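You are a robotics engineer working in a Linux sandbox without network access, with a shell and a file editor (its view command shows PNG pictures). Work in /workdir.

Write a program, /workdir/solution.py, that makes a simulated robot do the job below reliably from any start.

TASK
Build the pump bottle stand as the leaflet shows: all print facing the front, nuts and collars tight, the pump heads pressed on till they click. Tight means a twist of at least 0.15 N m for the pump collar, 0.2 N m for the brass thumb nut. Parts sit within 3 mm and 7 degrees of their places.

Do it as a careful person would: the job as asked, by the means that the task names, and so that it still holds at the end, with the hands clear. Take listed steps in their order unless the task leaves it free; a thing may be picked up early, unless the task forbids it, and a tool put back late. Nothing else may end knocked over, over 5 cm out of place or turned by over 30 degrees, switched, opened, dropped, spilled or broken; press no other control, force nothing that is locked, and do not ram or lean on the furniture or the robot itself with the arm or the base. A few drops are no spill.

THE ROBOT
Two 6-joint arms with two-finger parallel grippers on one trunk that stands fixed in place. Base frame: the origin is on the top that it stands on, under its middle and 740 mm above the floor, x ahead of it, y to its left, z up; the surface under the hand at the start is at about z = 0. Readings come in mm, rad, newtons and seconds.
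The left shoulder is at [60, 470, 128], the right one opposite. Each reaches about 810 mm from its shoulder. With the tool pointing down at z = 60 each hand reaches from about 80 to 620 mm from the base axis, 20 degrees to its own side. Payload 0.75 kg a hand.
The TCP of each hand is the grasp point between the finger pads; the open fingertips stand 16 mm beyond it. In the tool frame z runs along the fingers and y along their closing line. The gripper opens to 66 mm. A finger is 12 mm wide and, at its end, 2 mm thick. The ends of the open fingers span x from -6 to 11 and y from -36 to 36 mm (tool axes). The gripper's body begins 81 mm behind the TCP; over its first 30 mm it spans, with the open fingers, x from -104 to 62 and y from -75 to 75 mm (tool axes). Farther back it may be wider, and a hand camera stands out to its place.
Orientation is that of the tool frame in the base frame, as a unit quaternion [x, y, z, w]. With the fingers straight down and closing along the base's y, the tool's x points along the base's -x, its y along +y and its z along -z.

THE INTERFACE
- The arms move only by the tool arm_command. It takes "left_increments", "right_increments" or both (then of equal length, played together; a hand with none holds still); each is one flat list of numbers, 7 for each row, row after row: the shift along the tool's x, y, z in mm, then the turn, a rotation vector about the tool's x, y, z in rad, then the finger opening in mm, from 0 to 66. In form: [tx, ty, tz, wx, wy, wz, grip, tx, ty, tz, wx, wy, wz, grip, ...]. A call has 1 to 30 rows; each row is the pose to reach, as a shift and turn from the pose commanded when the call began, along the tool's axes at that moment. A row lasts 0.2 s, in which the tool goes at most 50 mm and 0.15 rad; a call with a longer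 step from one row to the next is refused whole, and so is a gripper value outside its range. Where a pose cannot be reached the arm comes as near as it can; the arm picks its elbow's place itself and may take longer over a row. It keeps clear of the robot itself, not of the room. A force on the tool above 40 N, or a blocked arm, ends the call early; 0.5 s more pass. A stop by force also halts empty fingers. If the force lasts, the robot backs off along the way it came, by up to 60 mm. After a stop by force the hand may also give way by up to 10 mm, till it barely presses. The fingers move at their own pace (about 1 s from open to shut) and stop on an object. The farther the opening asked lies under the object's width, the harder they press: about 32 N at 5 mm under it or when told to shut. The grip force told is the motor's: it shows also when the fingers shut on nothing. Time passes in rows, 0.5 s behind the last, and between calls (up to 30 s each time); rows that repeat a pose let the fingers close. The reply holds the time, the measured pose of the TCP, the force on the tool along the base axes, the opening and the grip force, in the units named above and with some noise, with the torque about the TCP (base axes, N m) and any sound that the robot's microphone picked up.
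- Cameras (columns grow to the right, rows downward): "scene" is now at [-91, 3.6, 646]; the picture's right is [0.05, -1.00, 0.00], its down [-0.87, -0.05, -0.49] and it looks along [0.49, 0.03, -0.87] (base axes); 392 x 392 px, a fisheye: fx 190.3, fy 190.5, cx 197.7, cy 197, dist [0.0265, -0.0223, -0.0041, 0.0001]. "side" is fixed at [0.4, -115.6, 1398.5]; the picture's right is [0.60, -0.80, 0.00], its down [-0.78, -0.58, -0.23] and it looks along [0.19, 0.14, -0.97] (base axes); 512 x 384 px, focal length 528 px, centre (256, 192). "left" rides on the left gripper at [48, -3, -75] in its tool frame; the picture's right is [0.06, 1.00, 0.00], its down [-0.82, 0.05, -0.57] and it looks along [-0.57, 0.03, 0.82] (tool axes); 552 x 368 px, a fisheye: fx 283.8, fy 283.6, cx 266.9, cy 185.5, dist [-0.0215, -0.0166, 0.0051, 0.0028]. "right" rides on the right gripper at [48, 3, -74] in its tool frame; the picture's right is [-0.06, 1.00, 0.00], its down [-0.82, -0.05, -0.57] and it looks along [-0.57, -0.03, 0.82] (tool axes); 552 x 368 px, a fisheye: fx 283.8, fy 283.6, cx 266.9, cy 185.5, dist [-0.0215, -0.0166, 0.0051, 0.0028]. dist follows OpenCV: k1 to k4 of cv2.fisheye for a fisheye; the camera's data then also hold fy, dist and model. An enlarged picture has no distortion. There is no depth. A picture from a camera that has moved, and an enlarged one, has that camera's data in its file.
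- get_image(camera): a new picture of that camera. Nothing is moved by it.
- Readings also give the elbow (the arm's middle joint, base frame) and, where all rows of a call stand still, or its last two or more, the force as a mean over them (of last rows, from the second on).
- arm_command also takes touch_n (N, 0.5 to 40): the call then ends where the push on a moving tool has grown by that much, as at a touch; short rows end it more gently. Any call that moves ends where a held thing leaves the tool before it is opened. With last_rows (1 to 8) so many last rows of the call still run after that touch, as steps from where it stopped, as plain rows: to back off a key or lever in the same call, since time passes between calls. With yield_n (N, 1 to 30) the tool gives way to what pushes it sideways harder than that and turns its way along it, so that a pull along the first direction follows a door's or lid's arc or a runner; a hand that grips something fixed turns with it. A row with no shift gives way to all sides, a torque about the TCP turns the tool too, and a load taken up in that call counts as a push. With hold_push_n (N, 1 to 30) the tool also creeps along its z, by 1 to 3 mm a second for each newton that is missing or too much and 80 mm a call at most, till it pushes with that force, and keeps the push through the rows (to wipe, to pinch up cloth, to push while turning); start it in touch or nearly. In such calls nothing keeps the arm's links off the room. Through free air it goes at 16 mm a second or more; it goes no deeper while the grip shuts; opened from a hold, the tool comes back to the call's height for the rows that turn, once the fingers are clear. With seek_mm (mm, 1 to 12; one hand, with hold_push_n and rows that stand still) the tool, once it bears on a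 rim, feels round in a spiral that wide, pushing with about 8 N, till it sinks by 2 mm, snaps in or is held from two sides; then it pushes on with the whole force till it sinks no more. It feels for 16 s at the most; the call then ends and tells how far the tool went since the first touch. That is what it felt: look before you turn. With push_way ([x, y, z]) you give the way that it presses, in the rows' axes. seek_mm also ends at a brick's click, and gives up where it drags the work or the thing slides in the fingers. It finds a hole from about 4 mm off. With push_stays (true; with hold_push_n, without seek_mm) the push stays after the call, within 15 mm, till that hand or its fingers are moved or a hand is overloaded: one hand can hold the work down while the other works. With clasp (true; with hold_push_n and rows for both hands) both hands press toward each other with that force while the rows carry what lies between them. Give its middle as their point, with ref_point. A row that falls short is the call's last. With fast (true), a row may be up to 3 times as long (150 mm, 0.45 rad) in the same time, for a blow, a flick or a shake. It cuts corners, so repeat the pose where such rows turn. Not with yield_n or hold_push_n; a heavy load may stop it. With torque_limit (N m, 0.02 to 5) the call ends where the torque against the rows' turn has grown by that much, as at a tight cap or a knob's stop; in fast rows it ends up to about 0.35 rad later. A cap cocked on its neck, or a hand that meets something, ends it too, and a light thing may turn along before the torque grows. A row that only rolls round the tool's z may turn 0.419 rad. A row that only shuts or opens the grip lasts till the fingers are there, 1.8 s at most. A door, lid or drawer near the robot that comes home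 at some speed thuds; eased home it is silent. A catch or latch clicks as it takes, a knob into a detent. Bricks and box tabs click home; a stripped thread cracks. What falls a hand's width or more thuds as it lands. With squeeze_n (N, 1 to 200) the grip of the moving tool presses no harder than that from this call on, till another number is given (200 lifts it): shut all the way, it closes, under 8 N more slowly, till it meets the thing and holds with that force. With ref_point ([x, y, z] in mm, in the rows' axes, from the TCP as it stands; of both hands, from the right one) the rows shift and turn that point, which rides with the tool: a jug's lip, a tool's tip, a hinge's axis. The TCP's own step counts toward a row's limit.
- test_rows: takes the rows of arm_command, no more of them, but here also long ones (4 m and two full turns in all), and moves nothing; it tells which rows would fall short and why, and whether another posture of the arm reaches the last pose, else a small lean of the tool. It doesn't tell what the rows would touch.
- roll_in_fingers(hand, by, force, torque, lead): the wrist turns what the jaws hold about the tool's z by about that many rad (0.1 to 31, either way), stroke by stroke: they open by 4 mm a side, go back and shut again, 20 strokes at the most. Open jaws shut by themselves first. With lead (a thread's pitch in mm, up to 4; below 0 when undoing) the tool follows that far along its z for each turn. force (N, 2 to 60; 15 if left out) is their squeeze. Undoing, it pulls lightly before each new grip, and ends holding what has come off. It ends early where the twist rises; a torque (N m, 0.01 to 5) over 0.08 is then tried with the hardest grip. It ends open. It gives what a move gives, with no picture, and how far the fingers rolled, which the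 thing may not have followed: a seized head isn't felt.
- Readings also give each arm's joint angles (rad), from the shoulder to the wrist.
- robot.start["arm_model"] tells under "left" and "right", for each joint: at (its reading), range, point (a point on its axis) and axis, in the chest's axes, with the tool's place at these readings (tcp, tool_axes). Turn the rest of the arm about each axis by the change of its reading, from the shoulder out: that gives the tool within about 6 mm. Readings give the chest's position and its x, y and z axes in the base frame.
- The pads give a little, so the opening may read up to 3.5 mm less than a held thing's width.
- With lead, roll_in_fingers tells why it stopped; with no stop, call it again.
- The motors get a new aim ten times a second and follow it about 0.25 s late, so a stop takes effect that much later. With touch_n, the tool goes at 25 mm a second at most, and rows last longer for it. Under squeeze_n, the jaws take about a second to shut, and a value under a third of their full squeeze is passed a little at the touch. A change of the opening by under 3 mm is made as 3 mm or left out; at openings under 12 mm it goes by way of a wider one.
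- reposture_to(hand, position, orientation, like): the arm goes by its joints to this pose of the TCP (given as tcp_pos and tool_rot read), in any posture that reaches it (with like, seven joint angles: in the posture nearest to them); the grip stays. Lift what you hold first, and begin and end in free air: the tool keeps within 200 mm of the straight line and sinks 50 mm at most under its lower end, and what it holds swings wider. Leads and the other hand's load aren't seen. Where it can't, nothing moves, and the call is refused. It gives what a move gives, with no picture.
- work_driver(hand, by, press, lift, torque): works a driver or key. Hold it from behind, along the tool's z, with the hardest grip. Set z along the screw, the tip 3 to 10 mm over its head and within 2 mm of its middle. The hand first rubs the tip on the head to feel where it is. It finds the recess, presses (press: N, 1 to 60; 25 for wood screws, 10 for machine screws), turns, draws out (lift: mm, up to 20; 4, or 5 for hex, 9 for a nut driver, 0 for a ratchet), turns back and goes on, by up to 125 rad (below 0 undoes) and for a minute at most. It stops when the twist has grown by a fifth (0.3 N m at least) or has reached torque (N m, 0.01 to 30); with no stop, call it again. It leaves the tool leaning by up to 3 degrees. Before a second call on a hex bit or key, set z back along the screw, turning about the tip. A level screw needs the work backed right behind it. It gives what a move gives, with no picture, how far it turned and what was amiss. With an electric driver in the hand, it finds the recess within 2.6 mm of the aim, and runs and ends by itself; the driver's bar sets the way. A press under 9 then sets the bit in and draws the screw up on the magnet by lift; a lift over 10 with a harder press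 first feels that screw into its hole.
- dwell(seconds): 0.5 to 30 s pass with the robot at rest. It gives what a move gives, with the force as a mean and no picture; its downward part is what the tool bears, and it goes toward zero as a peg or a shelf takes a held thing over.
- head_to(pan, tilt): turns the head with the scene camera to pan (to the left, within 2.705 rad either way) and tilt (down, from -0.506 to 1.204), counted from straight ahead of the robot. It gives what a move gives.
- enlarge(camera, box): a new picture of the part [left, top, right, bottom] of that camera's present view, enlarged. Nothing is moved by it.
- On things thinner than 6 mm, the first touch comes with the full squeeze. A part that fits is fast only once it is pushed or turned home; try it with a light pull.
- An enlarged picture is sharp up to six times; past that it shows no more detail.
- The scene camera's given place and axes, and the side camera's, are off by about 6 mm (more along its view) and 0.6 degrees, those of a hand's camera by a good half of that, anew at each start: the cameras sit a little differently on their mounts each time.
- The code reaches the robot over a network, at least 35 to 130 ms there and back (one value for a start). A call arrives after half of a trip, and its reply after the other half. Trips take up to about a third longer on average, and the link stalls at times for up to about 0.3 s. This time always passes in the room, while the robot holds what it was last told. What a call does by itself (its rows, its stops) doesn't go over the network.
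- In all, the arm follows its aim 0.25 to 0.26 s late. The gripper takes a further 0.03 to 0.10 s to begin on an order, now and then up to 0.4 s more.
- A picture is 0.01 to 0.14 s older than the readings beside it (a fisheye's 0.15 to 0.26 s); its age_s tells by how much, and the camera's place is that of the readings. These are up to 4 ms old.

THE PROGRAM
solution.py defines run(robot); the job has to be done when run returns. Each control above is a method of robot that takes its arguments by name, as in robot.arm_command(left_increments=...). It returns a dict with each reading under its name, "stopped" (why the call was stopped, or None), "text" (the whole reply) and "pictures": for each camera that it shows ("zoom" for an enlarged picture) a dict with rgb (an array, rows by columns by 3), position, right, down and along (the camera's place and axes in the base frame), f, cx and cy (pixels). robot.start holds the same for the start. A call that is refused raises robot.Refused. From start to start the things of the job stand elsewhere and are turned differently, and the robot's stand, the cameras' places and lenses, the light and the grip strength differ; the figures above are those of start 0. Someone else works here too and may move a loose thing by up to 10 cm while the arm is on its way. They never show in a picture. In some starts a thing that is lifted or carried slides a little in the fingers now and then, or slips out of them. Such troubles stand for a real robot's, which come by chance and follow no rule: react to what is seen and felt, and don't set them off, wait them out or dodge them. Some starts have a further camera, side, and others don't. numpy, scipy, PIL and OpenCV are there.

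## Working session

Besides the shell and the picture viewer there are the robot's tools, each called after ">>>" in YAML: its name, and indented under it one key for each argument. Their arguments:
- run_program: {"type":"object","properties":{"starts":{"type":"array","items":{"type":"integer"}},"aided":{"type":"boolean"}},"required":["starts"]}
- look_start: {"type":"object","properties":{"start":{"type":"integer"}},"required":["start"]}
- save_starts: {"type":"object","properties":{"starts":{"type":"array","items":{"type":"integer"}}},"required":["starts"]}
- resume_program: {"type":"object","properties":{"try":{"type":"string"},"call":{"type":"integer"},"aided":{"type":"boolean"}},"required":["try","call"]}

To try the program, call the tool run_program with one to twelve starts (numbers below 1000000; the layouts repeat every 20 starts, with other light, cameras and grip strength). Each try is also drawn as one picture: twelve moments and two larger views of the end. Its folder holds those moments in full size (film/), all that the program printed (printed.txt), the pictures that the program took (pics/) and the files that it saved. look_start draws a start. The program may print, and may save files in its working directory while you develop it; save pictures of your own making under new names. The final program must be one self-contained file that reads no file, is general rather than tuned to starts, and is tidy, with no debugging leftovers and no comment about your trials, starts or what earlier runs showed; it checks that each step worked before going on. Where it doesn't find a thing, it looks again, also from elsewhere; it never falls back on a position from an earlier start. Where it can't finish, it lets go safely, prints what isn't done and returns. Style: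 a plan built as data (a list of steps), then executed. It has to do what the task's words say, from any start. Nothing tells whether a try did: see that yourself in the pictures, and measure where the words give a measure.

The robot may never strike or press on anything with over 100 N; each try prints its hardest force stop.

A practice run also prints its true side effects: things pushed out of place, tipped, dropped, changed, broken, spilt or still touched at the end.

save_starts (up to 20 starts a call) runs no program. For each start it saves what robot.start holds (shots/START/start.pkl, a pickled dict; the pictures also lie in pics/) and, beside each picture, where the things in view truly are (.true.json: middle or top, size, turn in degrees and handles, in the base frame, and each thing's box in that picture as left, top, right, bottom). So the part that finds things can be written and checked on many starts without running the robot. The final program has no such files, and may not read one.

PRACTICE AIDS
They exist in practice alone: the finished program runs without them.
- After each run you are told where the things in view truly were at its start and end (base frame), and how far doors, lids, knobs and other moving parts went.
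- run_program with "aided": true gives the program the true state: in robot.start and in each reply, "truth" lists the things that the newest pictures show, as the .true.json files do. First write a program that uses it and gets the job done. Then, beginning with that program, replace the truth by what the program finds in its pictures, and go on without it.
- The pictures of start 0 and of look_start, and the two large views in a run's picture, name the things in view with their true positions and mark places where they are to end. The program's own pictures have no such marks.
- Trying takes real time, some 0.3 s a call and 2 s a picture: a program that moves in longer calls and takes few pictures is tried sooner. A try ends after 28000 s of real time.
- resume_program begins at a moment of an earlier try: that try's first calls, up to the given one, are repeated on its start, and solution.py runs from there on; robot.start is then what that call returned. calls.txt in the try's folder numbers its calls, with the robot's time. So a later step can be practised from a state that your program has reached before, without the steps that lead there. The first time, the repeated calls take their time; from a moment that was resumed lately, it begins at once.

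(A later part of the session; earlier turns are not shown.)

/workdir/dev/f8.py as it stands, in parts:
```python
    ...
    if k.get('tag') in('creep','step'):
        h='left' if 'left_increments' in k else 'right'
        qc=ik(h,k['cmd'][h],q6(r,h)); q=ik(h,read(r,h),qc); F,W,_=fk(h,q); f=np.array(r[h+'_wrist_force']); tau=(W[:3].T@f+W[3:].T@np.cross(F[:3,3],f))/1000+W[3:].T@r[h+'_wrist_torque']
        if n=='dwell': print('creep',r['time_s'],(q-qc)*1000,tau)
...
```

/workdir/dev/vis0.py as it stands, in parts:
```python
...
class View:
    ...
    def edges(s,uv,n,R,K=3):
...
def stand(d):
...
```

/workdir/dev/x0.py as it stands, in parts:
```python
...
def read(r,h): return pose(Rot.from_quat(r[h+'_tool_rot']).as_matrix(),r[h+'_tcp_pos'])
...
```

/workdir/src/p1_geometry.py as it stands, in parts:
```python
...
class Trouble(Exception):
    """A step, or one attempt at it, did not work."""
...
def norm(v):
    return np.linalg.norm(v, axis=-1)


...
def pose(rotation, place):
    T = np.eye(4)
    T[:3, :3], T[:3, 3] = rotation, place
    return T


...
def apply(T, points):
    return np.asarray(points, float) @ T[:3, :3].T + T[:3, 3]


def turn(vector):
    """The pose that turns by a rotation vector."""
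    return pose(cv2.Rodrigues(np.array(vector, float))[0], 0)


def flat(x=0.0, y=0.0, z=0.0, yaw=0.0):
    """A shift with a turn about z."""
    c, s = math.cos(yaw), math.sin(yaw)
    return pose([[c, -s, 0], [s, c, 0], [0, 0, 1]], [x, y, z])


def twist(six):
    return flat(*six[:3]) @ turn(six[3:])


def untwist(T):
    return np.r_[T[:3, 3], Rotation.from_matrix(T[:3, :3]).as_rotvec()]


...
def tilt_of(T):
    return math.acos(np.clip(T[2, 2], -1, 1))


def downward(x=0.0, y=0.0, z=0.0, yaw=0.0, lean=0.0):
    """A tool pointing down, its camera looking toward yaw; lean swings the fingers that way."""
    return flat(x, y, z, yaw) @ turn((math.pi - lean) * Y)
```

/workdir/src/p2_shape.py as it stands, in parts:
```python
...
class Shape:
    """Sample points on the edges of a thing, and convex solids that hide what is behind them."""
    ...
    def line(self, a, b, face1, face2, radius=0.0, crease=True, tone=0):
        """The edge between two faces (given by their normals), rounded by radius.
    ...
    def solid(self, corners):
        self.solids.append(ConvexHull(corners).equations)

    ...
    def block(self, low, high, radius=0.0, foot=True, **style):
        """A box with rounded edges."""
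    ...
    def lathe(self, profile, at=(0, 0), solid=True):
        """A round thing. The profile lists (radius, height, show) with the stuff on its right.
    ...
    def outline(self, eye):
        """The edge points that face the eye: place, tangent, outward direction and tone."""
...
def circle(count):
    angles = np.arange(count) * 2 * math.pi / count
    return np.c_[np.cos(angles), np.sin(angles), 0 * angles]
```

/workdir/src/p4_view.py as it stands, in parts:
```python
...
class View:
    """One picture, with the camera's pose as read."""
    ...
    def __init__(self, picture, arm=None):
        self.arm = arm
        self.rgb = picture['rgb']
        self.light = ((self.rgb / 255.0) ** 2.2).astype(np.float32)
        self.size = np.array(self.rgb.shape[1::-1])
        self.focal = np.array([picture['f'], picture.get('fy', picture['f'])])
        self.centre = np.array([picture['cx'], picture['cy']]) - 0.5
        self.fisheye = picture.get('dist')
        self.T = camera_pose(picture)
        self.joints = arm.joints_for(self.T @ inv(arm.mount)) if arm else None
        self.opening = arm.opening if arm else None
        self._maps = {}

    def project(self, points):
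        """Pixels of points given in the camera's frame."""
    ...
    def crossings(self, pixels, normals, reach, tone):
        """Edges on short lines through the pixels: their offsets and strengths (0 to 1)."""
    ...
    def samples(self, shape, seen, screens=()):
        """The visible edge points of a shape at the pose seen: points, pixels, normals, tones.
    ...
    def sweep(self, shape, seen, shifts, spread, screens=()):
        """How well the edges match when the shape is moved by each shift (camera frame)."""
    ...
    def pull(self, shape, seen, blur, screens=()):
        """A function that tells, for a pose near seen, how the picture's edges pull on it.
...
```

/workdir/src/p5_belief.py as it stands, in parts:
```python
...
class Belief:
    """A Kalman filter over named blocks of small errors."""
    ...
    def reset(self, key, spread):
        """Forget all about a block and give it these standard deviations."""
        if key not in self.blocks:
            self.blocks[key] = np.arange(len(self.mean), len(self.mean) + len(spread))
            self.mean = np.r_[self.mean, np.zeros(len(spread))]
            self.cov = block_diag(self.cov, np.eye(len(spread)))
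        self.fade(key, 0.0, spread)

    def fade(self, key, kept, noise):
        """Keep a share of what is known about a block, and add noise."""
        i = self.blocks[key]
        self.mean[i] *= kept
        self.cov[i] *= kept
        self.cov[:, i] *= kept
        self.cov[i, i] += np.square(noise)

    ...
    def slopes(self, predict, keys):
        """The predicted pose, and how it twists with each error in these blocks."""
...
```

```bash
cd /workdir/src; python3 - <<'E'
import pickle; print({k:round(float(v),2) for k,v in pickle.load(open('/workdir/pics/stand_items3.pkl','rb'))[0].items()})
E
cat > p6_kin.py <<'E'


# ---------------------------------------------------------------- the arms

UPPER_ARM, FOREARM, HAND = np.array([59.55, 300.0]), 300.0, 199.7
MOUNTS = {'left': [48.3, -2.8, -74.95, -0.4900, -0.4614, 1.4595],
          'right': [48.35, 2.85, -75.57, -0.4688, -0.4980, 1.5740]}


class Linkage:
    """The kinematics of one arm, as read and as it truly is."""

    OFFSET = np.array([0.02, 0.012, 0.012, 0.04, 0.04, 0.04])
    WANDER = np.array([0.0007, 0.001, 0.001, 0.0015, 0.0015, 0.0015])
    WANDER_WAY = 0.8

    def __init__(self, name, belief):
        self.name, self.belief = name, belief
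        self.side = 1 if name == 'left' else -1
        self.shoulder = np.array([60.0, 470.0 * self.side, 128.0])
        self.mount = twist(np.array(MOUNTS[name]))
        self.keys = [(name, what) for what in ('offset', 'wander', 'bend', 'mount')]
        spreads = self.OFFSET, self.WANDER, [0.015] * 3, [2.5] * 3 + [0.006] * 3
        for key, spread in zip(self.keys, spreads):
            belief.reset(key, spread)
        self.calibrated_at = np.zeros(6)

    def frames(self, q):
        """Elbow, wrist and tool at the joint angles q."""
        elbow = (flat(*self.shoulder, q[0]) @ turn(q[1] * Y)
                 @ flat(UPPER_ARM[0], 0, UPPER_ARM[1]) @ turn(q[2] * Y))
        wrist = elbow @ flat(0, 0, FOREARM, q[3]) @ turn(q[4] * Y)
        return elbow, wrist, wrist @ flat(0, 0, HAND, q[5])

    def pose_for(self, q):
        return self.frames(q)[2]

    def joints_for(self, T):
        """The elbow-up joint angles for a pose of the tool."""
        to_wrist = apply(T, -HAND * Z) - self.shoulder
        span, upper = norm(to_wrist), norm(UPPER_ARM)
        if not 100 < span < upper + FOREARM:
            raise Trouble('the pose is out of reach')
        heading = math.atan2(to_wrist[1], to_wrist[0])
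        slope = math.atan2(norm(to_wrist[:2]), to_wrist[2])
        lift = slope - math.acos((upper ** 2 + span ** 2 - FOREARM ** 2) / (2 * upper * span))
        lift -= math.atan2(*UPPER_ARM)
        fore = slope + math.acos((FOREARM ** 2 + span ** 2 - upper ** 2) / (2 * FOREARM * span))
        R = inv(flat(yaw=heading) @ turn(fore * Y)) @ T
        return np.array([heading, lift, fore - lift, math.atan2(R[1, 2], R[0, 2]), tilt_of(R),
                         math.atan2(R[2, 1], -R[2, 0])])

    def errors(self, q):
        """True joint angles minus read ones: offsets, a wandering part, bending by weight."""
        offset, wander, bend = (self.belief[key] for key in self.keys[:3])
        upper, fore, hand = np.sin(np.cumsum(q[[1, 2, 4]]) + [0.2, 0, 0])
        load = [0.5 * upper + 0.4 * fore + 0.1 * hand, 0.4 * fore + 0.1 * hand, 0.3 * hand]
        errors = offset + wander
        errors[[1, 2, 4]] += bend * load
        return errors

    def true_pose(self, q):
        return self.pose_for(q + self.errors(q))

    def true_mount(self):
        return self.mount @ twist(self.belief[self.keys[3]])

    def joints_to_reach(self, T):
        """The readings at which the tool truly is at T."""
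        true = self.joints_for(T)
        return true - self.errors(true - self.errors(true))

    def age_calibration(self, q):
        """Let the wandering errors fade by the way that the joints have gone."""
        kept = math.exp(-(norm(q - self.calibrated_at) + 0.01) / self.WANDER_WAY)
        self.belief.fade(self.keys[1], kept, self.WANDER * math.sqrt(1 - kept ** 2))
        self.calibrated_at = q
E
cat > ../dev/lib.py <<'E'
"""dev: load the source sections into one namespace"""
import glob,os,pickle,sys,time
for _f in sorted(glob.glob('/workdir/src/p*.py')):
    exec(compile(open(_f).read(),_f,'exec'),globals())
np.set_printoptions(precision=2,suppress=True,linewidth=200)
def load(run):
    L=pickle.load(open(f'/workdir/runs/{run}/log.pkl','rb')); out=[]; last=None; tr={}
    for idx,(n,k,r) in enumerate(L):
        if 'left_tcp_pos' in r: last=r
        for t in r.get('truth',[]): tr=dict(tr,**{t['name']:t})
        if n in('get_image','enlarge') and r.get('pictures'): out.append(dict(idx=idx,hand=k['camera'],tag=k.get('tag'),pic=list(r['pictures'].values())[0],r=last,truth=tr,zoom=n=='enlarge'))
    return out
def draw(view,shape,seen,screens=(),sc=1,im=None,gam=.75,col=None):
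    if im is None: im=cv2.resize((255*(view.rgb[:,:,::-1]/255.)**gam).astype(np.uint8),None,fx=sc,fy=sc,interpolation=cv2.INTER_CUBIC)
    pts,uv,m,tone=view.samples(shape,seen,screens)
    if not len(uv): return im
    off,st=view.crossings(uv,m,3,tone); w=(st*np.exp(-.5*(off/.8)**2)).sum(1)
    for p,k in zip(uv,w): cv2.circle(im,tuple(np.round(((p+.5)*sc-.5)*16).astype(int)),16,col or((0,255,0) if k>.2 else (0,0,255)),-1,cv2.LINE_AA,4)
    return im
def tile(ims,cols,w,out='/workdir/pics/t.png'):
    ims=[cv2.resize(i,(w,round(w*i.shape[0]/i.shape[1])),interpolation=cv2.INTER_AREA) for i in ims]; h=max(i.shape[0] for i in ims)
    ims=[np.pad(i,((0,h-i.shape[0]),(0,0),(0,0))) for i in ims]; ims+=[0*ims[0]]*(-len(ims)%cols)
    cv2.imwrite(out,np.vstack([np.hstack(ims[i:i+cols]) for i in range(0,len(ims),cols)]))
def readT(r,h): return pose(Rotation.from_quat(r[h+'_tool_rot']).as_matrix(),r[h+'_tcp_pos'])
E
cat > p3_parts.py <<'E'


# ---------------------------------------------------------------- the parts

PITCH, POST_X, SLOT_Y = 62.0, 118.0, -38.0
PLATE_TOP, POCKET_TOP, SLOT_TOP, STUD_FOOT, STUD_TOP = 8.0, 22.0, 16.0, 108.0, 124.0


def stand_shape():
    shape = Shape(step=4)
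    shape.rim(PLATE_TOP * Z, 128.7, 47.0, cut=2)
    shape.box([-130, -48, 0], [130, 48, PLATE_TOP])
    for x in (-PITCH, 0, PITCH):
        for y, a, b, top in ((0, 25.6, 25.6, POCKET_TOP), (SLOT_Y, 26.5, 5.5, SLOT_TOP)):
            shape.rim(np.array([x, y, top]), a, b, cut=2, crease=False, tone=-1)
            for side in (1, -1):
                shape.box([x - a, y + side * b, 8], [x + a, y + side * (b - 3), top - 1])
                shape.box([x + side * a, y - b, 8], [x + side * (a - 3), y + b, top - 1])
        shape.rim(np.array([x, 0, POCKET_TOP - 1.3]), 22.55, 22.55, out=-1, cut=3, crease=False,
                  tone=-1)
    for x in (-POST_X, POST_X):
        shape.lathe([(0, STUD_TOP, ''), (1.9, STUD_TOP, 'c'), (2.85, STUD_TOP - 1.5, '|'),
                     (2.85, STUD_FOOT + 1, ''), (5, STUD_FOOT, '|'), (5, 20, '')], at=(x, 0))
    return shape
E
cat > ../dev/c1.py <<'E'
from lib import *
S=stand_shape()
def finger_crude(g):
    s=Shape()
    for k in(1,-1): s.solid([[x,k*(g/2+y),z] for x,y,z in[(8,-1.5,18),(-8,-1.5,18),(8,4,18),(-8,4,18),(30,0,-45),(-8,0,-45),(30,28,-45),(-8,28,-45)]]); s.box([-20,k*g/2,-80],[34,k*(g/2+40),-42])
    return s
def go(run,src,verbose=False):
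    D=[e for e in load(run) if e['tag'] in('roll','rand','low')]; B=Belief(); arms={h:Linkage(h,B) for h in MOUNTS}; t=D[0]['truth']['bottle stand']
    O=flat(*t['centre'][:2],0,t['yaw']*DEG); B.reset('stand',[10,10,.05,.0005,.0005,.05]); R=[]; ims=[]
    for e in D:
        a=arms[e['hand']]; a.opening=66; v=View(e['pic'],a); h=a.name
        q=v.joints if src=='cam' else a.joints_for(readT(e['r'],h)) if src=='tcp' else np.delete(e['r'][h+'_joint angles'],2)*[-a.side,1,1,-a.side,1,-a.side]
        a.age_calibration(q); B.reset('glance',[.08]*3+[.0007]*3); keys=a.keys+['stand','glance']
        pred=lambda:inv(a.true_pose(q)@a.true_mount())@O@twist(B['stand']+B['glance'])
        scr=[(finger_crude(66),inv(a.true_mount()))]; T,J=B.slopes(pred,keys); C=J@B.cov@J.T; c=T[:3,3]; G=np.hstack([np.eye(3),-np.cross(np.eye(3),c)]); sd=np.sqrt(np.linalg.eigvalsh(G@C@G.T).max())
        start=T; bl=(2,1.2,.8)
        if sd>1.5:
            g=np.arange(-3*sd,3*sd,max(1.5,sd/12)); sh=np.array([i*T[:3,0]+j*T[:3,1] for i in g for j in g]); best=(-1,)
            for yw in np.arange(-.09,.1,.03):
                sc=v.sweep(S,T@flat(yaw=yw),sh,2,scr)
                if sc.max()>best[0]: best=(sc.max(),flat(*sh[sc.argmax()])@T@flat(yaw=yw))
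            start=best[1]; bl=(5,3,2,1.2,.8)
        f=B.fit(pred,keys,lambda T,b:v.pull(S,T,b,scr),start,bl); d=untwist(inv(T)@f.seen)
        if verbose: print(h,e['tag'],'sd %.1f share %.2f surprise %.1f'%(sd,f.share,f.surprise),d[:3],d[3:]/DEG)
        if f.share>.5: B.mean,B.cov=f.mean,f.cov
        if sd<1.5 and f.share>.5: R.append(np.r_[d[:3],d[3:]/DEG,f.surprise])
    print(run,src,len(R),np.sqrt(np.mean(np.square(R),0)))
    return B,arms
if __name__=='__main__':
    t=time.time(); B,arms=go('005_start3','cam',True); print(time.time()-t)
    for run in('005_start3','005_start7'):
        for src in('cam','tcp','q6'): B,arms=go(run,src)
        for a in arms.values(): print([(B[k]*(1e3 if k[1]!='mount' else np.array([1,1,1,1e3,1e3,1e3]))).round(1).tolist() for k in a.keys if k[1]!='wander'],np.sqrt(np.diag(B.cov))[B.blocks[a.keys[3]]])
E
cd ../dev; python3 c1.py | awk 'NR<16 || NR>74'
```

```text
{'a': 128.73, 'b': 46.96, 'zp': 9.01, 'pitch': 62.0, 'py': 0.19, 'po': 25.63, 'pi': 22.45, 'pz': 22.08, 'sy': -37.92, 'sa': 26.48, 'sb': 5.46, 'sz': 15.88, 'px': 117.95, 'pr': 4.91, 'pzs': 108.0, 'pzt': 124.0, 'ptr': 1.88, 'pty': 0.13, 'ch': 1.24}
left roll sd 20.2 share 0.99 surprise 1.4 [-4.12 -8.52  1.07] [-2.63  0.14 -1.87]
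left roll sd 2.5 share 0.98 surprise 1.5 [ 1.   -0.16 -0.1 ] [-0.06 -0.54 -0.05]
left roll sd 1.2 share 0.98 surprise 1.5 [0.36 0.11 0.2 ] [-0.13 -0.54 -0.09]
left roll sd 1.0 share 0.94 surprise 1.5 [ 0.41  0.11 -0.38] [ 0.27 -0.01  0.01]
left roll sd 0.9 share 0.91 surprise 1.5 [-0.12  0.    0.38] [ 0.19  0.19 -0.01]
left roll sd 0.8 share 0.93 surprise 0.5 [-0.09  0.07 -0.12] [ 0.02 -0.01 -0.04]
left roll sd 0.8 share 0.97 surprise 0.9 [-0.05  0.02  0.09] [-0.05 -0.07  0.03]
left roll sd 0.8 share 0.98 surprise 0.8 [ 0.09 -0.05 -0.21] [-0.01 -0.07  0.03]
left roll sd 0.8 share 0.99 surprise 1.0 [-0.19 -0.17  0.33] [-0.07  0.09  0.03]
left roll sd 0.8 share 1.00 surprise 0.8 [-0.24  0.02 -0.16] [-0.02  0.13 -0.01]
left roll sd 0.8 share 0.94 surprise 0.7 [ 0.03  0.06 -0.09] [0.01 0.08 0.01]
left roll sd 0.8 share 1.00 surprise 0.5 [-0.06  0.05  0.01] [ 0.01  0.06 -0.01]
left rand sd 3.2 share 0.98 surprise 1.2 [ 1.56 -2.56  0.19] [-0.05  0.02  0.04]
left rand sd 1.4 share 0.99 surprise 5.0 [4.83 1.65 1.24] [ 0.05 -0.47  0.33]
left rand sd 1.2 share 0.98 surprise 1.2 [0.58 0.71 0.45] [ 0.02 -0.11  0.07]
right low sd 0.3 share 0.93 surprise 5.2 [ 0.28 -0.34  0.4 ] [-0.03  0.01 -0.27]
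right low sd 0.4 share 0.91 surprise 4.7 [0.34 0.03 0.44] [ 0.01  0.04 -0.26]
005_start3 cam 69 [1.4  0.93 0.86 0.14 0.17 0.15 2.75]
4.553282976150513
005_start3 cam 69 [1.4  0.93 0.86 0.14 0.17 0.15 2.75]
005_start3 tcp 69 [1.08 0.77 0.63 0.13 0.16 0.13 2.44]
005_start3 q6 69 [1.31 0.96 0.8  0.14 0.16 0.15 2.83]
[[-27.4, 7.4, 0.4, 50.9, -10.2, -41.6], [-1.2, -18.6, 3.2], [0.0, 1.1, 0.6, 5.8, -1.7, -2.3]] [0.32 0.36 0.49 0.   0.   0.  ]
[[-11.8, 12.3, -13.4, -4.2, 63.2, 7.6], [0.8, -32.4, 6.2], [0.3, -2.1, 2.2, 1.1, -1.3, -0.5]] [0.32 0.3  0.38 0.   0.   0.  ]
005_start7 cam 68 [1.16 0.98 0.93 0.12 0.14 0.06 1.99]
005_start7 tcp 68 [0.94 0.86 0.78 0.11 0.11 0.06 1.73]
005_start7 q6 68 [1.03 0.89 0.82 0.12 0.12 0.07 1.87]
[[-25.5, 9.2, -6.2, 58.6, 14.4, 36.5], [1.7, -27.1, 1.4], [1.1, 0.6, -0.3, 4.1, -1.7, -0.6]] [0.33 0.35 0.46 0.   0.   0.  ]
[[-14.8, 14.8, -3.7, 16.1, 53.1, 20.8], [-5.6, -29.0, -5.5], [-0.2, 0.3, 6.5, -4.1, -6.6, -4.1]] [0.3 0.3 0.4 0.  0.  0. ]
```

```bash
cd /workdir/dev; cat >> lib.py <<'E'
def bundle(make,d,free,items,blurs=(3,2,1.2,.8),verbose=True,sig=3.):
    """items: dicts with view, seen, prior(6 sd, object frame), arg, screens; fits the dims in free"""
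    d=dict(d); d0=dict(d)
    for it in items: it.setdefault('seen0',it['seen'])
    for b in blurs:
      for rep in range(2):
        k=len(free); H=np.diag([(sig if abs(d0[n])>1 else .3)**-2 for n in free]+[0.]*6*len(items)); g=np.zeros(len(H)); g[:k]=-np.diag(H)[:k]*[d[n]-d0[n] for n in free]; sh=[]
        for i,it in enumerate(items):
            v,T=it['view'],it['seen']; S=make(d,it.get('arg')); pts,uv,m,tone=v.samples(S,T,it.get('screens',()))
            sl=slice(k+6*i,k+6*i+6); L=np.diag(np.array(it['prior'],float)**-2); H[sl,sl]+=L; g[sl]-=L@untwist(inv(it['seen0'])@T)
            if len(uv)<8: sh.append(0); continue
            bb=b*it.get('scale',1); off,st=v.crossings(uv,m,round(2+1.6*bb),tone); vote=st*np.exp(-.5*(off/bb)**2); tot=vote.sum(1)+1e-9; w=tot/(tot+.25); sh.append((w>.45).mean()); gap=(vote*off).sum(1)/tot; w=w/bb**2
            J=np.zeros((len(uv),len(H)))
            for j in range(6): J[:,k+6*i+j]=((v.project(apply(T@twist(np.eye(6)[j]*1e-4),pts))-uv)*m).sum(1)/1e-4
            eye=inv(T)[:3,3]
            for j,n in enumerate(free):
                p2=make(dict(d,**{n:d[n]+1e-4}),it.get('arg')).outline(eye)[0]; D=norm(pts[:,None]-p2[None]); near=D.argmin(1); ok=D.min(1)<.02
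                J[:,j]=ok*((v.project(apply(T,p2[near]))-uv)*m).sum(1)/1e-4
            H+=J.T@(J*w[:,None]); g+=J.T@(w*gap)
        x=np.linalg.solve(H,g)
        for j,n in enumerate(free): d[n]+=x[j]
        for i,it in enumerate(items): it['seen']=it['seen']@twist(x[k+6*i:k+6*i+6])
    if verbose: sd=np.sqrt(np.diag(np.linalg.inv(H))); print(' '.join(f'{n}={d[n]:.2f}±{sd[j]:.2f}' for j,n in enumerate(free)),'| share',np.round(sh,2))
    return d
E
cat > c2.py <<'E'
from c1 import *
def fing(d,g):
    s=Shape(step=1)
    for k in(1,-1):
        P=lambda x,y,z:np.array([x,k*(g/2+y),z]); A=P(d['xa'],d['y0'],d['zt']); A2=P(d['xa'],d['y0']+d['t'],d['zt']); Bp=P(d['xb'],d['y0'],d['zt'])
        if g>10: s.line(A,Bp,Z,-k*Y,tone=-1); s.line(Bp,Bp+30*np.array([d['ux'],k*d['uy'],-1]),-X,-k*Y,tone=-1)
        s.line(A,A2,Z,X,tone=-1); s.line(A2,A2+35*np.array([d['sx'],k*d['sy'],-1]),X,k*Y,tone=-1)
    return s
items=[]
for run in('005_start3','005_start7'):
    B,arms=go(run,'tcp')
    for e in load(run):
        if e['tag'] in('fz66','fz44','fz24','fz10'):
            a=arms[e['hand']]; items.append(dict(view=View(e['pic']),seen=inv(a.true_mount()),prior=[.4,.4,.5,.002,.002,.002],arg=e['r'][a.name+'_grip_width'],scale=1.5))
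d=dict(xa=6,xb=-6,y0=0.,zt=16,t=1.5,sx=.25,sy=.35,ux=0,uy=.05)
d=bundle(fing,d,list(d),items,(12,8,5,3,2,1.2,.8))
for it in items: print(it['arg'],untwist(inv(it['seen0'])@it['seen'])*[1,1,1,1e3,1e3,1e3])
tile([draw(it['view'],fing(d,it['arg']),it['seen'],gam=.6)[100:400] for it in items[::3]],3,552)
E
python3 c2.py
```

```text
005_start3 tcp 69 [1.08 0.77 0.63 0.13 0.16 0.13 2.44]
005_start7 tcp 68 [0.94 0.86 0.78 0.11 0.11 0.06 1.73]
xa=8.46±0.14 xb=-1.64±0.16 y0=-0.18±0.04 zt=15.74±0.24 t=1.70±0.11 sx=0.19±0.01 sy=0.47±0.01 ux=-0.36±0.01 uy=0.10±0.00 | share [0.93 0.87 0.84 0.9  0.96 0.99 0.95 0.99 0.89 0.94 0.94 0.99 0.99 0.95 0.95 0.94]
65.9 [ 0.01  0.27  0.01 -0.46 -0.4   2.75]
44.1 [-0.14  0.31  0.35 -0.93 -0.59  2.61]
23.9 [ 0.11  0.26 -0.28 -0.44 -0.41  1.8 ]
10.1 [-0.15  0.33  0.25 -1.29  0.02  1.38]
65.9 [-0.22  0.38  0.4   0.01  0.04 -1.81]
44.1 [-0.35  0.37  0.66 -0.2  -0.07 -1.53]
23.9 [-0.07  0.4  -0.02  0.11  0.47 -1.19]
10.1 [-0.18  0.38  0.13 -0.12  0.97 -0.25]
66.0 [-0.02  0.26  0.23  0.09 -0.28  1.39]
44.0 [ 0.02  0.26  0.14  0.09 -0.23  1.3 ]
23.9 [ 0.21  0.25 -0.35 -0.14  0.19  0.93]
9.9 [ 0.04  0.13  0.03  0.45  0.21 -0.25]
66.0 [ 0.22  0.04 -0.41  0.26  0.25 -2.54]
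44.0 [ 0.24  0.04 -0.4   0.39 -0.14 -2.2 ]
23.9 [ 0.37  0.05 -0.76  0.51  0.06 -1.85]
9.9 [ 0.04  0.17  0.02 -0.18  0.05 -0.  ]
```

View /workdir/pics/t.png

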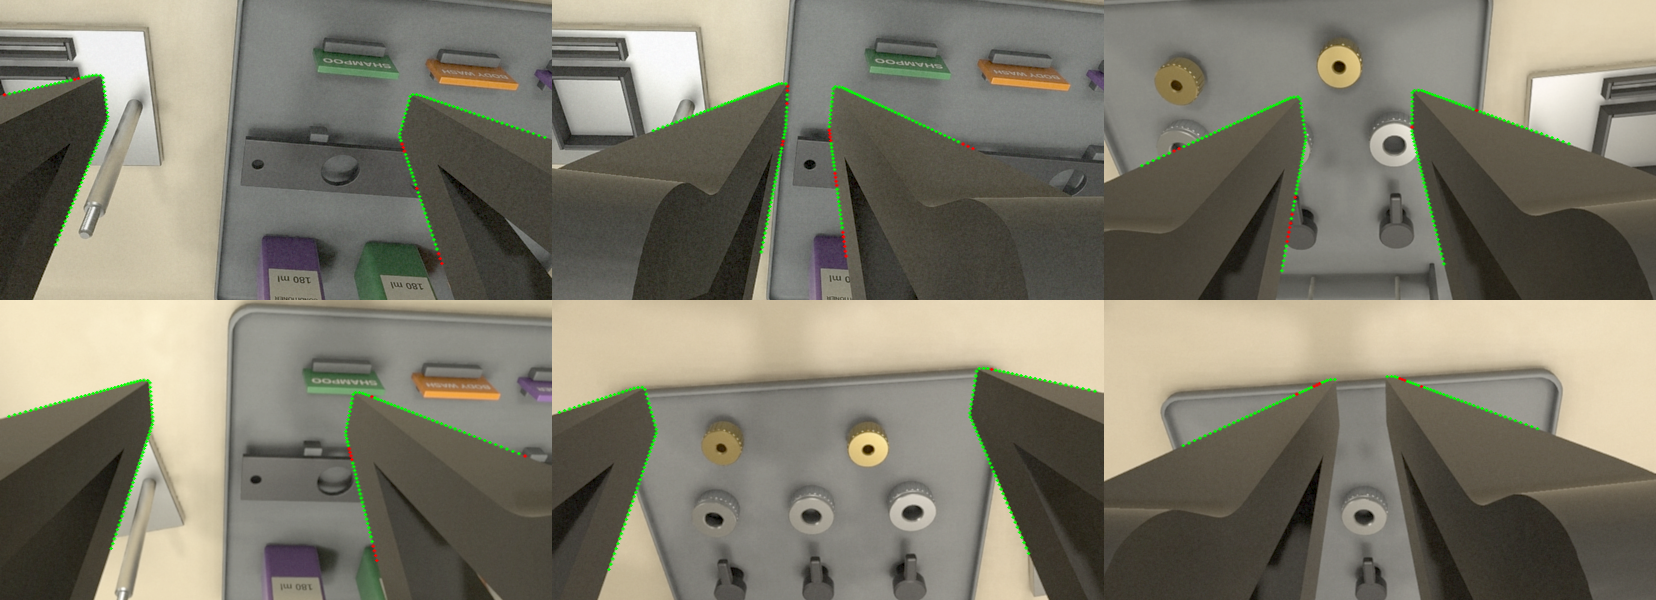

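```bash
cd /workdir/src
python3 - <<'E'
s=open('p6_kin.py').read()
s=s.replace("self.OFFSET, self.WANDER, [0.015] * 3, [2.5] * 3 + [0.006] * 3","self.OFFSET, self.WANDER, [0.006] * 3, [2.5, 2.5, 3.5] + [0.006] * 3")
s=s.replace("errors[[1, 2, 4]] += bend * load","errors[[1, 2, 4]] += (bend + self.BEND) * load")
s=s.replace("    WANDER_WAY = 0.8\n","    WANDER_WAY = 0.8\n    BEND = np.array([0.0, -0.027, 0.0])\n")
open('p6_kin.py','w').write(s)
s=open('p4_view.py').read()
s=s.replace("""        self.joints = arm.joints_for(self.T @ inv(arm.mount)) if arm else None
        self.opening = arm.opening if arm else None
""","""        self.joints, self.opening = (arm.q, arm.opening) if arm else (None, None)
""")
open('p4_view.py','w').write(s)
E
cat >> p3_parts.py <<'E'


def finger_edges(opening):
    """The outline of the finger ends, in the tool's frame."""
    shape = Shape(step=1.5)
    for side in (1, -1):
        y = side * (opening / 2 - 0.18)
        near, far = np.array([8.46, y, 15.74]), np.array([-1.64, y, 15.74])
        back = near + 1.7 * side * Y
        shape.line(near, far, Z, -side * Y, tone=-1)
        shape.line(far, far + 30 * np.array([-0.36, 0.10 * side, -1]), -X, -side * Y, tone=-1)
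        shape.line(near, back, Z, X, tone=-1)
        shape.line(back, back + 35 * np.array([0.19, 0.47 * side, -1]), X, side * Y, tone=-1)
    return shape


def finger_solids(opening):
    """What the fingers hide, in the tool's frame."""
    shape = Shape()
    wedge = [(x, y, 16) for x in (-1.6, 8.5) for y in (0, 1.7)]
    wedge += [(x, y, -40) for x in (-22, 19) for y in (5.5, 28)]
    mount = list(itertools.product((-30, 27), (7, 45), (-75, -36)))
    for side, corners in itertools.product((1, -1), (wedge, mount)):
        shape.solid((np.array(corners) + opening / 2 * Y) * [1, side, 1])
    return shape


DIMS = dict(
    nut=dict(r=12., h=17., ch=.8, z0=4., rb=6., ri=3., ci=1.),
    collar=dict(r=16., zk=13.5, r2=15.3, ch=.8, ri=7.25, ci=1.),
    head=dict(r=12.5, z0=13., ch=1.5, rs=7., w=4., n0=16., n1=24., nl=33.5, nr=1.2),
    pump=dict(rf=12., hf=2.5, rc=7., hc=20.5, rs=3.5, hs=34.5, ch=.5, rh=7.5, hh=30., hk=42., rt=2.),
    bottle=dict(sh=100., rr=3.5, rn=12., ri=8.5, ci=1., lw=17., l0=30., l1=85., ch=.5),
    sign=dict(a=23., b=2., h=26., rr=.4),
    bar=dict(a=128., b=19., h=5., rn=13.2, rp=3.75))


def nut_shape(d):
    shape = Shape(step=1.5)
    r, h, ch = d['r'], d['h'], d['ch']
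    shape.lathe([(d['ri'], 0, ''), (d['ri'], h - d['ci'], 'c'), (d['ri'] + d['ci'], h, 'c'), (r - ch, h, 'c'),
                 (r, h - ch, 'o|'), (r, d['z0'], 'o'), (d['rb'], d['z0'], '|'), (d['rb'], 0, 'o'), (0, 0, '')])
    return shape


def collar_shape(d):
    shape = Shape(step=2)
    r, r2, h, ch = d['r'], d['r2'], 17, d['ch']
    shape.lathe([(d['ri'], 14, ''), (d['ri'], h - d['ci'], 'c'), (d['ri'] + d['ci'], h, 'c'), (r2 - ch, h, 'c'),
                 (r2, h - ch, 'o'), (r2, d['zk'], ''), (r, d['zk'], '|'), (r, 0, 'o'), (0, 0, '')])
    return shape


def head_shape(d):
    shape = Shape(step=1.5)
    r, ch = d['r'], d['ch']
    shape.lathe([(0, 25, ''), (r - ch, 25, 'c'), (r, 25 - ch, 'o|'), (r, d['z0'], 'o'), (d['rs'], d['z0'], '|'),
                 (d['rs'], 0, 'o'), (0, 0, '')])
    shape.block([-d['w'], -d['nl'], d['n0']], [d['w'], -8, d['n1']], d['nr'], crease=False)
    return shape


def pump_shape(d):
    shape = Shape(step=1.5)
    shape.lathe([(0, d['hs'], ''), (d['rs'] - d['ch'], d['hs'], 'c'), (d['rs'], d['hs'] - d['ch'], 'o|'), (d['rs'], d['hc'], ''),
                 (d['rc'], d['hc'], 'c|'), (d['rc'], d['hf'], ''), (d['rf'], d['hf'], 'c|'), (d['rf'], 0, 'o'),
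                 (d['rh'], 0, '|'), (d['rh'], -d['hh'], 'o'), (d['rt'], -d['hk'], '|'), (d['rt'], d['hs'] - 132, '')])
    return shape


def bottle_shape(d):
    shape = Shape(step=3)
    shape.block([-22, -22, 0], [22, 22, d['sh']], d['rr'], crease=False)
    a, low, high = d['lw'], d['l0'], d['l1']
    for start, end in (((-a, low), (a, low)), ((-a, high), (a, high)), ((a, low), (a, high)), ((-a, low), (-a, high))):
        shape.line([start[0], -22, start[1]], [end[0], -22, end[1]], -Y, -Y)
    shape.step = 1.5
    shape.lathe([(d['ri'], 100, ''), (d['ri'], 122 - d['ci'], 'c'), (d['ri'] + d['ci'], 122, ''), (d['rn'] - d['ch'], 122, ''),
                 (d['rn'], 122 - d['ch'], 'o|'), (d['rn'], d['sh'], '')])
    return shape


def sign_shape(d):
    shape = Shape(step=1.5)
    shape.block([-d['a'], -d['b'], 0], [d['a'], d['b'], d['h']], d['rr'])
    return shape


def bar_shape(d):
    shape = Shape(step=4)
    shape.block([-d['a'], -d['b'], 0], [d['a'], d['b'], d['h']])
    shape.step = 2.5
    for x, r in ((-POST_X, d['rp']), (-PITCH, d['rn']), (0, d['rn']), (PITCH, d['rn']), (POST_X, d['rp'])):
        shape.lathe([(r, 0, ''), (r, d['h'], 'c'), (r + 1, d['h'], '')], at=(x, 0))
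    return shape
E
cat > p7_arm.py <<'E'


class Arm(Linkage):
    """Moves one arm. Its joints stick, so the aim has to run ahead of where they are to go."""

    FRICTION = np.array([0.002, 0.016, 0.005, 0.003, 0.004, 0.002])
    LIMITS = np.array([[-3.0, -1.75, 0.12, -3.0, 0.15, -3.0], [3.0, 1.18, 3.05, 3.0, 2.15, 3.0]])
    ROW_MM, ROW_RAD = 45.0, 0.135

    def __init__(self, name, belief, robot):
        super().__init__(name, belief)
        self.robot = robot
        self.lens = View(robot.start['pictures'][name])
        self.held = None
        self.grip = 66.0
        self.way = np.zeros(6)
        self.sag = np.array([0, 0.02, 0.008, 0, 0, 0])
        self.note(robot.start)
        self.aim, self.aim_known = self.q, False

    def note(self, reply):
        """Take this arm's readings from a reply."""
        rotation = Rotation.from_quat(reply[self.name + '_tool_rot']).as_matrix()
        self.q = self.joints_for(pose(rotation, reply[self.name + '_tcp_pos']))
        self.opening = reply[self.name + '_grip_width']
        self.force = np.array(reply[self.name + '_wrist_force'])
        self.reply = reply

    @property
    def tool(self):
        return self.true_pose(self.q)

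    def can_reach(self, T, margin=12.0):
        if norm(apply(T, -HAND * Z) - self.shoulder) > norm(UPPER_ARM) + FOREARM - margin:
            return False
        q = self.joints_to_reach(T)
        return bool(np.all((q > self.LIMITS[0] + 0.05) & (q < self.LIMITS[1] - 0.05)))

    def play(self, aims, grip=None, **options):
        """Send joint aims as rows, with more rows between where a step would be too long."""
        self.grip = self.grip if grip is None else float(np.clip(grip, 0, 66))
        rows, last = [], self.aim
        for aim in np.clip(aims, *self.LIMITS):
            step = untwist(inv(self.pose_for(last)) @ self.pose_for(aim))
            count = int(max(norm(step[:3]) / self.ROW_MM, norm(step[3:]) / self.ROW_RAD)) + 1
            rows += list(np.linspace(last, aim, count + 1)[1:])
            last = aim
        for first in range(0, len(rows), 30):
            chunk, back = rows[first:first + 30], inv(self.pose_for(self.aim))
            numbers = [np.r_[untwist(back @ self.pose_for(q)), self.grip] for q in chunk]
            reply = self.robot.arm_command(
                **{self.name + '_increments': np.ravel(numbers).tolist()}, **options)
            self.note(reply)
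            self.aim = chunk[-1]
            if reply['stopped'] or 'near as' in reply['text']:
                self.forget_aim()
                return False
        return True

    def forget_aim(self):
        self.aim, self.aim_known, self.way = self.q, False, np.zeros(6)

    def restore_aim(self, q):
        """Go to joint angles in free air by an absolute command, so the aim is known again."""
        T = self.pose_for(q)
        like = np.insert(q * [-self.side, 1, 1, -self.side, 1, -self.side], 2, 0)
        self.note(self.robot.reposture_to(
            hand=self.name, position=T[:3, 3].tolist(), like=like.tolist(),
            orientation=Rotation.from_matrix(T[:3, :3]).as_quat().tolist()))
        self.aim, self.aim_known, self.way = q, not self.reply['stopped'], np.zeros(6)

    def droop(self, q):
        """How far the joints rest from their aims by weight alone."""
        reach = norm((self.pose_for(q)[:3, 3] - self.shoulder)[:2])
        return self.sag * [1, reach / 480, 1, 1, 1, 1]

    def follow(self, path, rest=0, **options):
        """Run through joint readings, leading each joint by its friction."""
        start, aims, passed = self.q, [], self.q
        for q in path:
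            moved = np.abs(q - passed) > 0.003
            self.way = np.where(moved, np.sign(q - passed), self.way)
            passed = np.where(moved, q, passed)
            aims.append(q - self.droop(q) + self.way * self.FRICTION)
        arrived = self.play(aims + aims[-1:] * rest, **options)
        if arrived and not options.get('touch_n'):
            slid = np.abs(path[-1] - start) > 0.01
            self.sag = np.clip(self.sag + slid * 0.5 * (self.q - path[-1]), -0.06, 0.06)
        return arrived

    def route(self, poses, pace, straight):
        """Joint readings, row by row, through the poses; the pace is in mm a row."""
        path, last = [], self.q
        for T in poses:
            q, before = self.joints_to_reach(T), self.true_pose(last)
            step = untwist(inv(before) @ T)
            count = math.ceil(max(norm(step[:3]) / pace, np.abs(q - last).max() / 0.11, 0.1))
            for share in np.linspace(0, 1, count + 1)[1:]:
                path.append(self.joints_to_reach(before @ twist(share * step)) if straight
                            else last + share * (q - last))
            last = q
        return path

    def travel(self, *poses, pace=30.0, straight=False, rest=0, **options):
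        """Move through free air."""
        if not self.follow(self.route(poses, pace, straight), rest, **options):
            raise Trouble(f'the {self.name} arm was stopped on its way')

    def settle(self, T, point=(0, 0, 0), side=0.6, height=1.5, angle=0.7 * DEG, tries=12):
        """Nudge the tool till a point in its frame is where it would be with the tool at T."""
        for attempt in range(tries):
            miss = apply(T, point) - apply(self.tool, point)
            twisted = norm(untwist(inv(T) @ self.tool)[3:])
            ease = 1 + 0.6 * attempt / tries
            level = abs(miss[2]) < height * ease
            if level and norm(miss[:2]) < side * ease and twisted < angle * ease:
                return True
            step = self.joints_to_reach(flat(z=-miss[2]) @ T if level else T) - self.q
            kick = np.zeros(6)
            if not level and step[1] * self.way[1] <= 0:
                kick[1] = (np.sign(step[1]) - self.way[1]) * self.FRICTION[1] * 0.8
                self.way[1] = np.sign(step[1])
            if not self.play([self.aim + 0.7 * step + kick]):
                raise Trouble(f'the {self.name} arm was stopped while lining up')
        return False

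    def set_grip(self, opening, **options):
        self.play([self.aim] * 2, grip=opening, **options)
E
cat > p8_world.py <<'E'


# ---------------------------------------------------------------- finding things

class Thing:
    """A thing whose pose is tracked: in the room, in a hand or on the stand."""

    def __init__(self, name, kind, belief, colour=None):
        self.name, self.kind, self.belief, self.colour = name, kind, belief, colour
        self.parent, self.base, self.built = None, None, False

    def put(self, T, spread, parent=None):
        """Start anew from a pose in the parent's frame, with standard deviations in its own."""
        self.base, self.parent = T, parent
        spread = np.array(spread, float)
        spread[5] *= self.kind.period > 0
        self.belief.reset(self, spread)

    @property
    def local(self):
        return self.base @ twist(self.belief[self])

    @property
    def T(self):
        if isinstance(self.parent, Arm):
            return self.parent.tool @ self.local
        return self.parent.T @ self.local if self.parent else self.local


class Eyes:
    """Takes pictures and draws from them what they tell about things and arms."""

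    def __init__(self, robot, belief, things):
        self.robot, self.belief, self.things = robot, belief, things
        self.lenses = {name: View(picture) for name, picture in robot.start['pictures'].items()}

    def picture(self, camera, points, arm=None):
        """A picture, enlarged to hold these points (camera frame) where that helps."""
        lens = self.lenses[camera]
        pixels = np.clip(lens.project(points), 0, lens.size)
        low, high = pixels.min(0), pixels.max(0)
        size = max((high - low).max() + 8, lens.size[0] / (4 if arm else 6))
        if size > 0.8 * lens.size[1]:
            return View(self.robot.get_image(camera=camera)['pictures'][camera], arm)
        corner = np.clip((low + high - size) / 2, 0, lens.size - size)
        box = [int(v) for v in np.r_[corner, np.floor(corner) + size]]
        return View(self.robot.enlarge(camera=camera, box=box)['pictures']['zoom'], arm)

    def camera(self, view):
        return view.arm.true_pose(view.joints) @ view.arm.true_mount() if view.arm else view.T

    def screens(self, view, thing):
        """The fingers and the other known things, as the view has them."""
        to_camera = inv(self.camera(view))
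        found = [(other.kind.shape, to_camera @ other.T) for other in self.things
                 if other is not thing and other.base is not None]
        if view.arm:
            found.append((finger_solids(view.opening), inv(view.arm.true_mount())))
        return found

    def gauge_fingers(self, arm):
        """Learn from the finger ends where the camera sits on the hand."""
        shape = finger_edges(arm.opening)
        view = self.picture(arm.name, apply(inv(arm.mount), shape.edges[:, :3]), arm)
        return self.match(view, shape, lambda: inv(arm.true_mount()), arm.keys[3:], (), 0.6)

    def look(self, arm, *things, margin=4.0):
        """Take one picture of the things with a hand's camera; tells which ones matched."""
        arm.age_calibration(arm.q)
        to_camera = inv(arm.tool @ arm.true_mount())
        around = margin * np.vstack([np.eye(3), -np.eye(3)])[:, None]
        points = [apply(to_camera @ thing.T, thing.kind.marks) + around for thing in things]
        view = self.picture(arm.name, np.hstack(points).reshape(-1, 3), arm)
        return [self.measure(view, thing) for thing in things]

    def measure(self, view, thing):
        """Match a thing near where it is believed to be, and keep the result if it is good."""
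        arm = view.arm
        if thing.parent is arm:
            keys, predict = [arm.keys[3], thing], lambda: inv(arm.true_mount()) @ thing.local
        else:
            keys = arm.keys + [thing] + [thing.parent] * isinstance(thing.parent, Thing)
            predict = lambda: inv(self.camera(view)) @ thing.T
        return self.match(view, thing.kind.shape, predict, keys, self.screens(view, thing),
                          thing.kind.share)

    def match(self, view, shape, nominal, keys, screens, share):
        belief = self.belief
        belief.reset('glance', [0.08] * 3 + [0.001] * 3)

        def predict():
            return nominal() @ twist(belief['glance'])

        keys = keys + ['glance']
        seen, slopes = belief.slopes(predict, keys)
        points = view.samples(shape, seen, screens)[0]
        if len(points) < 15:
            return False
        points = apply(seen, points)
        scale = view.focal[0] / np.median(points[:, 2] if view.fisheye is None else norm(points))
        fine = max(0.8, 0.14 * scale)
        start, step = self.rough(view, shape, seen, slopes @ belief.cov @ slopes.T, points, scale,
                                 screens)
        blurs = [*np.geomspace(max(2.5 * fine, 1.5 * step), fine, 4), fine]
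        fit = belief.fit(predict, keys, lambda T, blur: view.pull(shape, T, blur, screens),
                         start, blurs)
        self.last = fit
        good = fit.share >= share and fit.surprise < 6
        if good:
            belief.mean, belief.cov = fit.mean, fit.cov
        return good

    @staticmethod
    def rough(view, shape, seen, cov, points, scale, screens):
        """The best pose on a grid over the most uncertain shifts and turn, and its step (px)."""
        middle = points.mean(0)
        at_middle = np.hstack([np.eye(3), np.cross(np.eye(3), middle).T])
        shift_cov = at_middle @ cov @ at_middle.T
        to_pixels = (view.project(middle + 0.01 * np.eye(3)) - view.project(middle)).T / 0.01
        pixel_cov = to_pixels @ shift_cov @ to_pixels.T
        reach = 3.5 * math.sqrt(np.linalg.eigvalsh(pixel_cov)[-1])
        spins, axes = np.linalg.eigh(cov[3:, 3:])
        swing, lever = 2.5 * math.sqrt(spins[-1]), scale * norm(points - middle).max()
        if max(reach, swing * lever) < 4:
            return seen, 0.0
        step = max(1.5, reach / 25)
        line = np.arange(-int(reach / step), int(reach / step) + 1) * step
        grid = np.array(list(itertools.product(line, line)))
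        weighted = grid @ np.linalg.inv(pixel_cov)
        distance = (weighted * grid).sum(1)
        shifts = (weighted @ to_pixels @ shift_cov)[distance < 13]
        count = min(10, int(swing * lever / (2 * step)))
        best, best_score = seen, -1.0
        for angle in np.arange(-count, count + 1) * swing / max(count, 1):
            turned = flat(*middle) @ turn(angle * axes[:, -1]) @ flat(*-middle) @ seen
            scores = view.sweep(shape, turned, shifts, math.ceil(step), screens)
            scores -= 0.004 * (distance[distance < 13] + angle ** 2 / spins[-1])
            if scores.max() > best_score:
                best, best_score = flat(*shifts[scores.argmax()]) @ turned, scores.max()
        return best, step
E
cat > ../dev/rig.py <<'E'
"""dev: logging robot wrapper"""
import pickle,cv2,numpy as np
class Logged:
    def __init__(s,robot): s._r=robot; s.start=robot.start; s.Refused=robot.Refused; s.log=[('start',{},robot.start)]; s.tag=None; s.truth={}
    def __getattr__(s,n):
        def f(**k):
            r=getattr(s._r,n)(**k); s.log.append((n,dict(k,tag=s.tag),r)); return r
        return f
    def save(s): pickle.dump(s.log,open('log.pkl','wb'))
E
cat > ../solution.py <<'E'
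import sys; sys.path.insert(0,'/workdir/dev')
from lib import *
from rig import Logged
Kind=namedtuple('Kind','shape marks period share')
def run(robot):
    robot=Logged(robot); B=Belief(); arms={h:Arm(h,B,robot) for h in MOUNTS}; things=[]; E=Eyes(robot,B,things); shots=[]
    tr=robot.start['truth']; TT=lambda t:flat(*t['centre'][:2],t['foot_top_z'][0],t['yaw']*DEG); get=lambda n,i=0:TT([t for t in tr if t['name']==n][i])
    S=stand_shape(); st=Thing('stand',Kind(S,S.edges[:,:3],2*math.pi,.6),B); things.append(st); st.put(get('bottle stand'),[8,8,.05,.0005,.0005,.03])
    def shot(a,name,T,P,size):
        a.travel(T,rest=2); a.age_calibration(a.q); robot.tag=name
        v=E.picture(a.name,apply(inv(a.tool@a.true_mount()),np.array(P)+size*np.vstack([np.eye(3),-np.eye(3)])),a)
        shots.append((name,robot.log[-1][2]['pictures'],a.name,E.camera(v),a.true_mount(),a.opening)); robot.tag=None
    try:
        for a in arms.values(): a.restore_aim(a.joints_for(downward(300,540*a.side,280)))
        robot.head_to(pan=0,tilt=1.0); E.lenses['scene']=View(robot.get_image(camera='scene')['pictures']['scene'])
        for c,s in(((300,0,0),190),((310,310,0),200),((330,-290,0),200),((540,0,140),170)):
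            for cam in('scene','side'): E.picture(cam,apply(inv(E.lenses[cam].T),np.array(c)+s*np.array([X,Y,-X,-Y])))
        for a in arms.values():
            c=st.T[:3,3]; a.travel(downward(250,150*a.side,260),rest=2); print('fingers',E.gauge_fingers(a),E.last.share,E.last.surprise)
            for yw,z,ln in((-30,200,0),(-100,200,0),(-170,190,0),(-80,170,20),(20,170,10)):
                T=downward(c[0]-20,c[1]+30*a.side,z,yw*DEG*a.side,ln*DEG)@flat(40,0,0); a.travel(T,rest=2); print(a.name,E.look(a,st),round(E.last.share,2),round(E.last.surprise,1),(a.tool-T)[:3,3])
            a.travel(downward(280,300*a.side,260))
        a=arms['left']; b=get('shampoo bottle'); p=b[:3,3]; s=get('body wash sign')[:3,3]; bar=get('locking bar')
        shot(a,'bottle',downward(p[0]+10,p[1],175),p+105*Z,35); shot(a,'bottle',downward(p[0]-70,p[1]+10,150,0,10*DEG),p+70*Z,65); shot(a,'bottle',downward(p[0]-70,p[1],110,0,30*DEG),p+100*Z,35)
        shot(a,'bottle',downward(p[0]-80,p[1],60,0,25*DEG),p+60*Z,70)
        q=bar[:3,3]; shot(a,'bar',downward(q[0],q[1],110),q,130); shot(a,'bar',downward(q[0],q[1],70),q,40); e=apply(bar,[112,0,0]); shot(a,'bar',downward(e[0],e[1],60),e,25)
        shot(a,'bar',downward(q[0]-10,q[1],90,-90*DEG),q-50*Y,80)
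        shot(a,'sign',downward(s[0],s[1],70),s+13*Z,32); shot(a,'sign',downward(s[0]-50,s[1],55,0,15*DEG),s+13*Z,32); shot(a,'sign',downward(s[0],s[1]+30,70,-70*DEG),s+13*Z,32)
        a.travel(downward(280,300,260))
        a=arms['right']; col=get('pump collar',1); nut=col@flat(35,-55,0); p=nut[:3,3]; c=col[:3,3]; h=get('pump head',1)[:3,3]; b=get('pump body',1)[:3,3]
        shot(a,'nut',downward(p[0]+20,p[1],65),p+9*Z,24); shot(a,'nut',downward(p[0]-20,p[1],55),p+9*Z,24); shot(a,'nut',downward(p[0]-40,p[1],35,0,35*DEG),p+9*Z,24)
        a.travel(downward(p[0]-30,p[1],80))
        shot(a,'collar',downward(c[0]-35,c[1],50,0,30*DEG),c+9*Z,24); shot(a,'collar',downward(c[0]-10,c[1],60),c+9*Z,24); shot(a,'collar',downward(c[0]+15,c[1],75),c+9*Z,24)
        shot(a,'head',downward(h[0]-30,h[1],75,0,10*DEG),h+12*Z,35); shot(a,'head',downward(h[0]-20,h[1]-20,80,80*DEG),h+12*Z,35); shot(a,'head',downward(h[0]-25,h[1]-30,60,70*DEG,30*DEG),h+12*Z,35)
        a.travel(downward(h[0]-60,h[1],120)); shot(a,'pump',downward(b[0]-110,b[1],70,0,30*DEG),b+70*Z,75); shot(a,'pump',downward(b[0]-60,b[1],150,0,30*DEG),b+110*Z,28); shot(a,'pump',downward(b[0],b[1],180),b+110*Z,28)
        shot(a,'rack',downward(b[0]-80,b[1],200),b+60*Z,150)
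        a.travel(downward(280,-300,260)); a.travel(downward(280,-110,200,90*DEG,35*DEG)); L=arms['left']
        for yw in(0,90):
            L.travel(downward(280,130,250,-yw*DEG),rest=2); a.note(L.reply); shot(a,'grip',downward(280,-110,200,90*DEG,35*DEG),L.tool[:3,3]+80*Z,130); shots.append(('left',L.tool))
    finally: robot.save(); pickle.dump(shots,open('shots.pkl','wb'))
E
```

```text
(no output)
```

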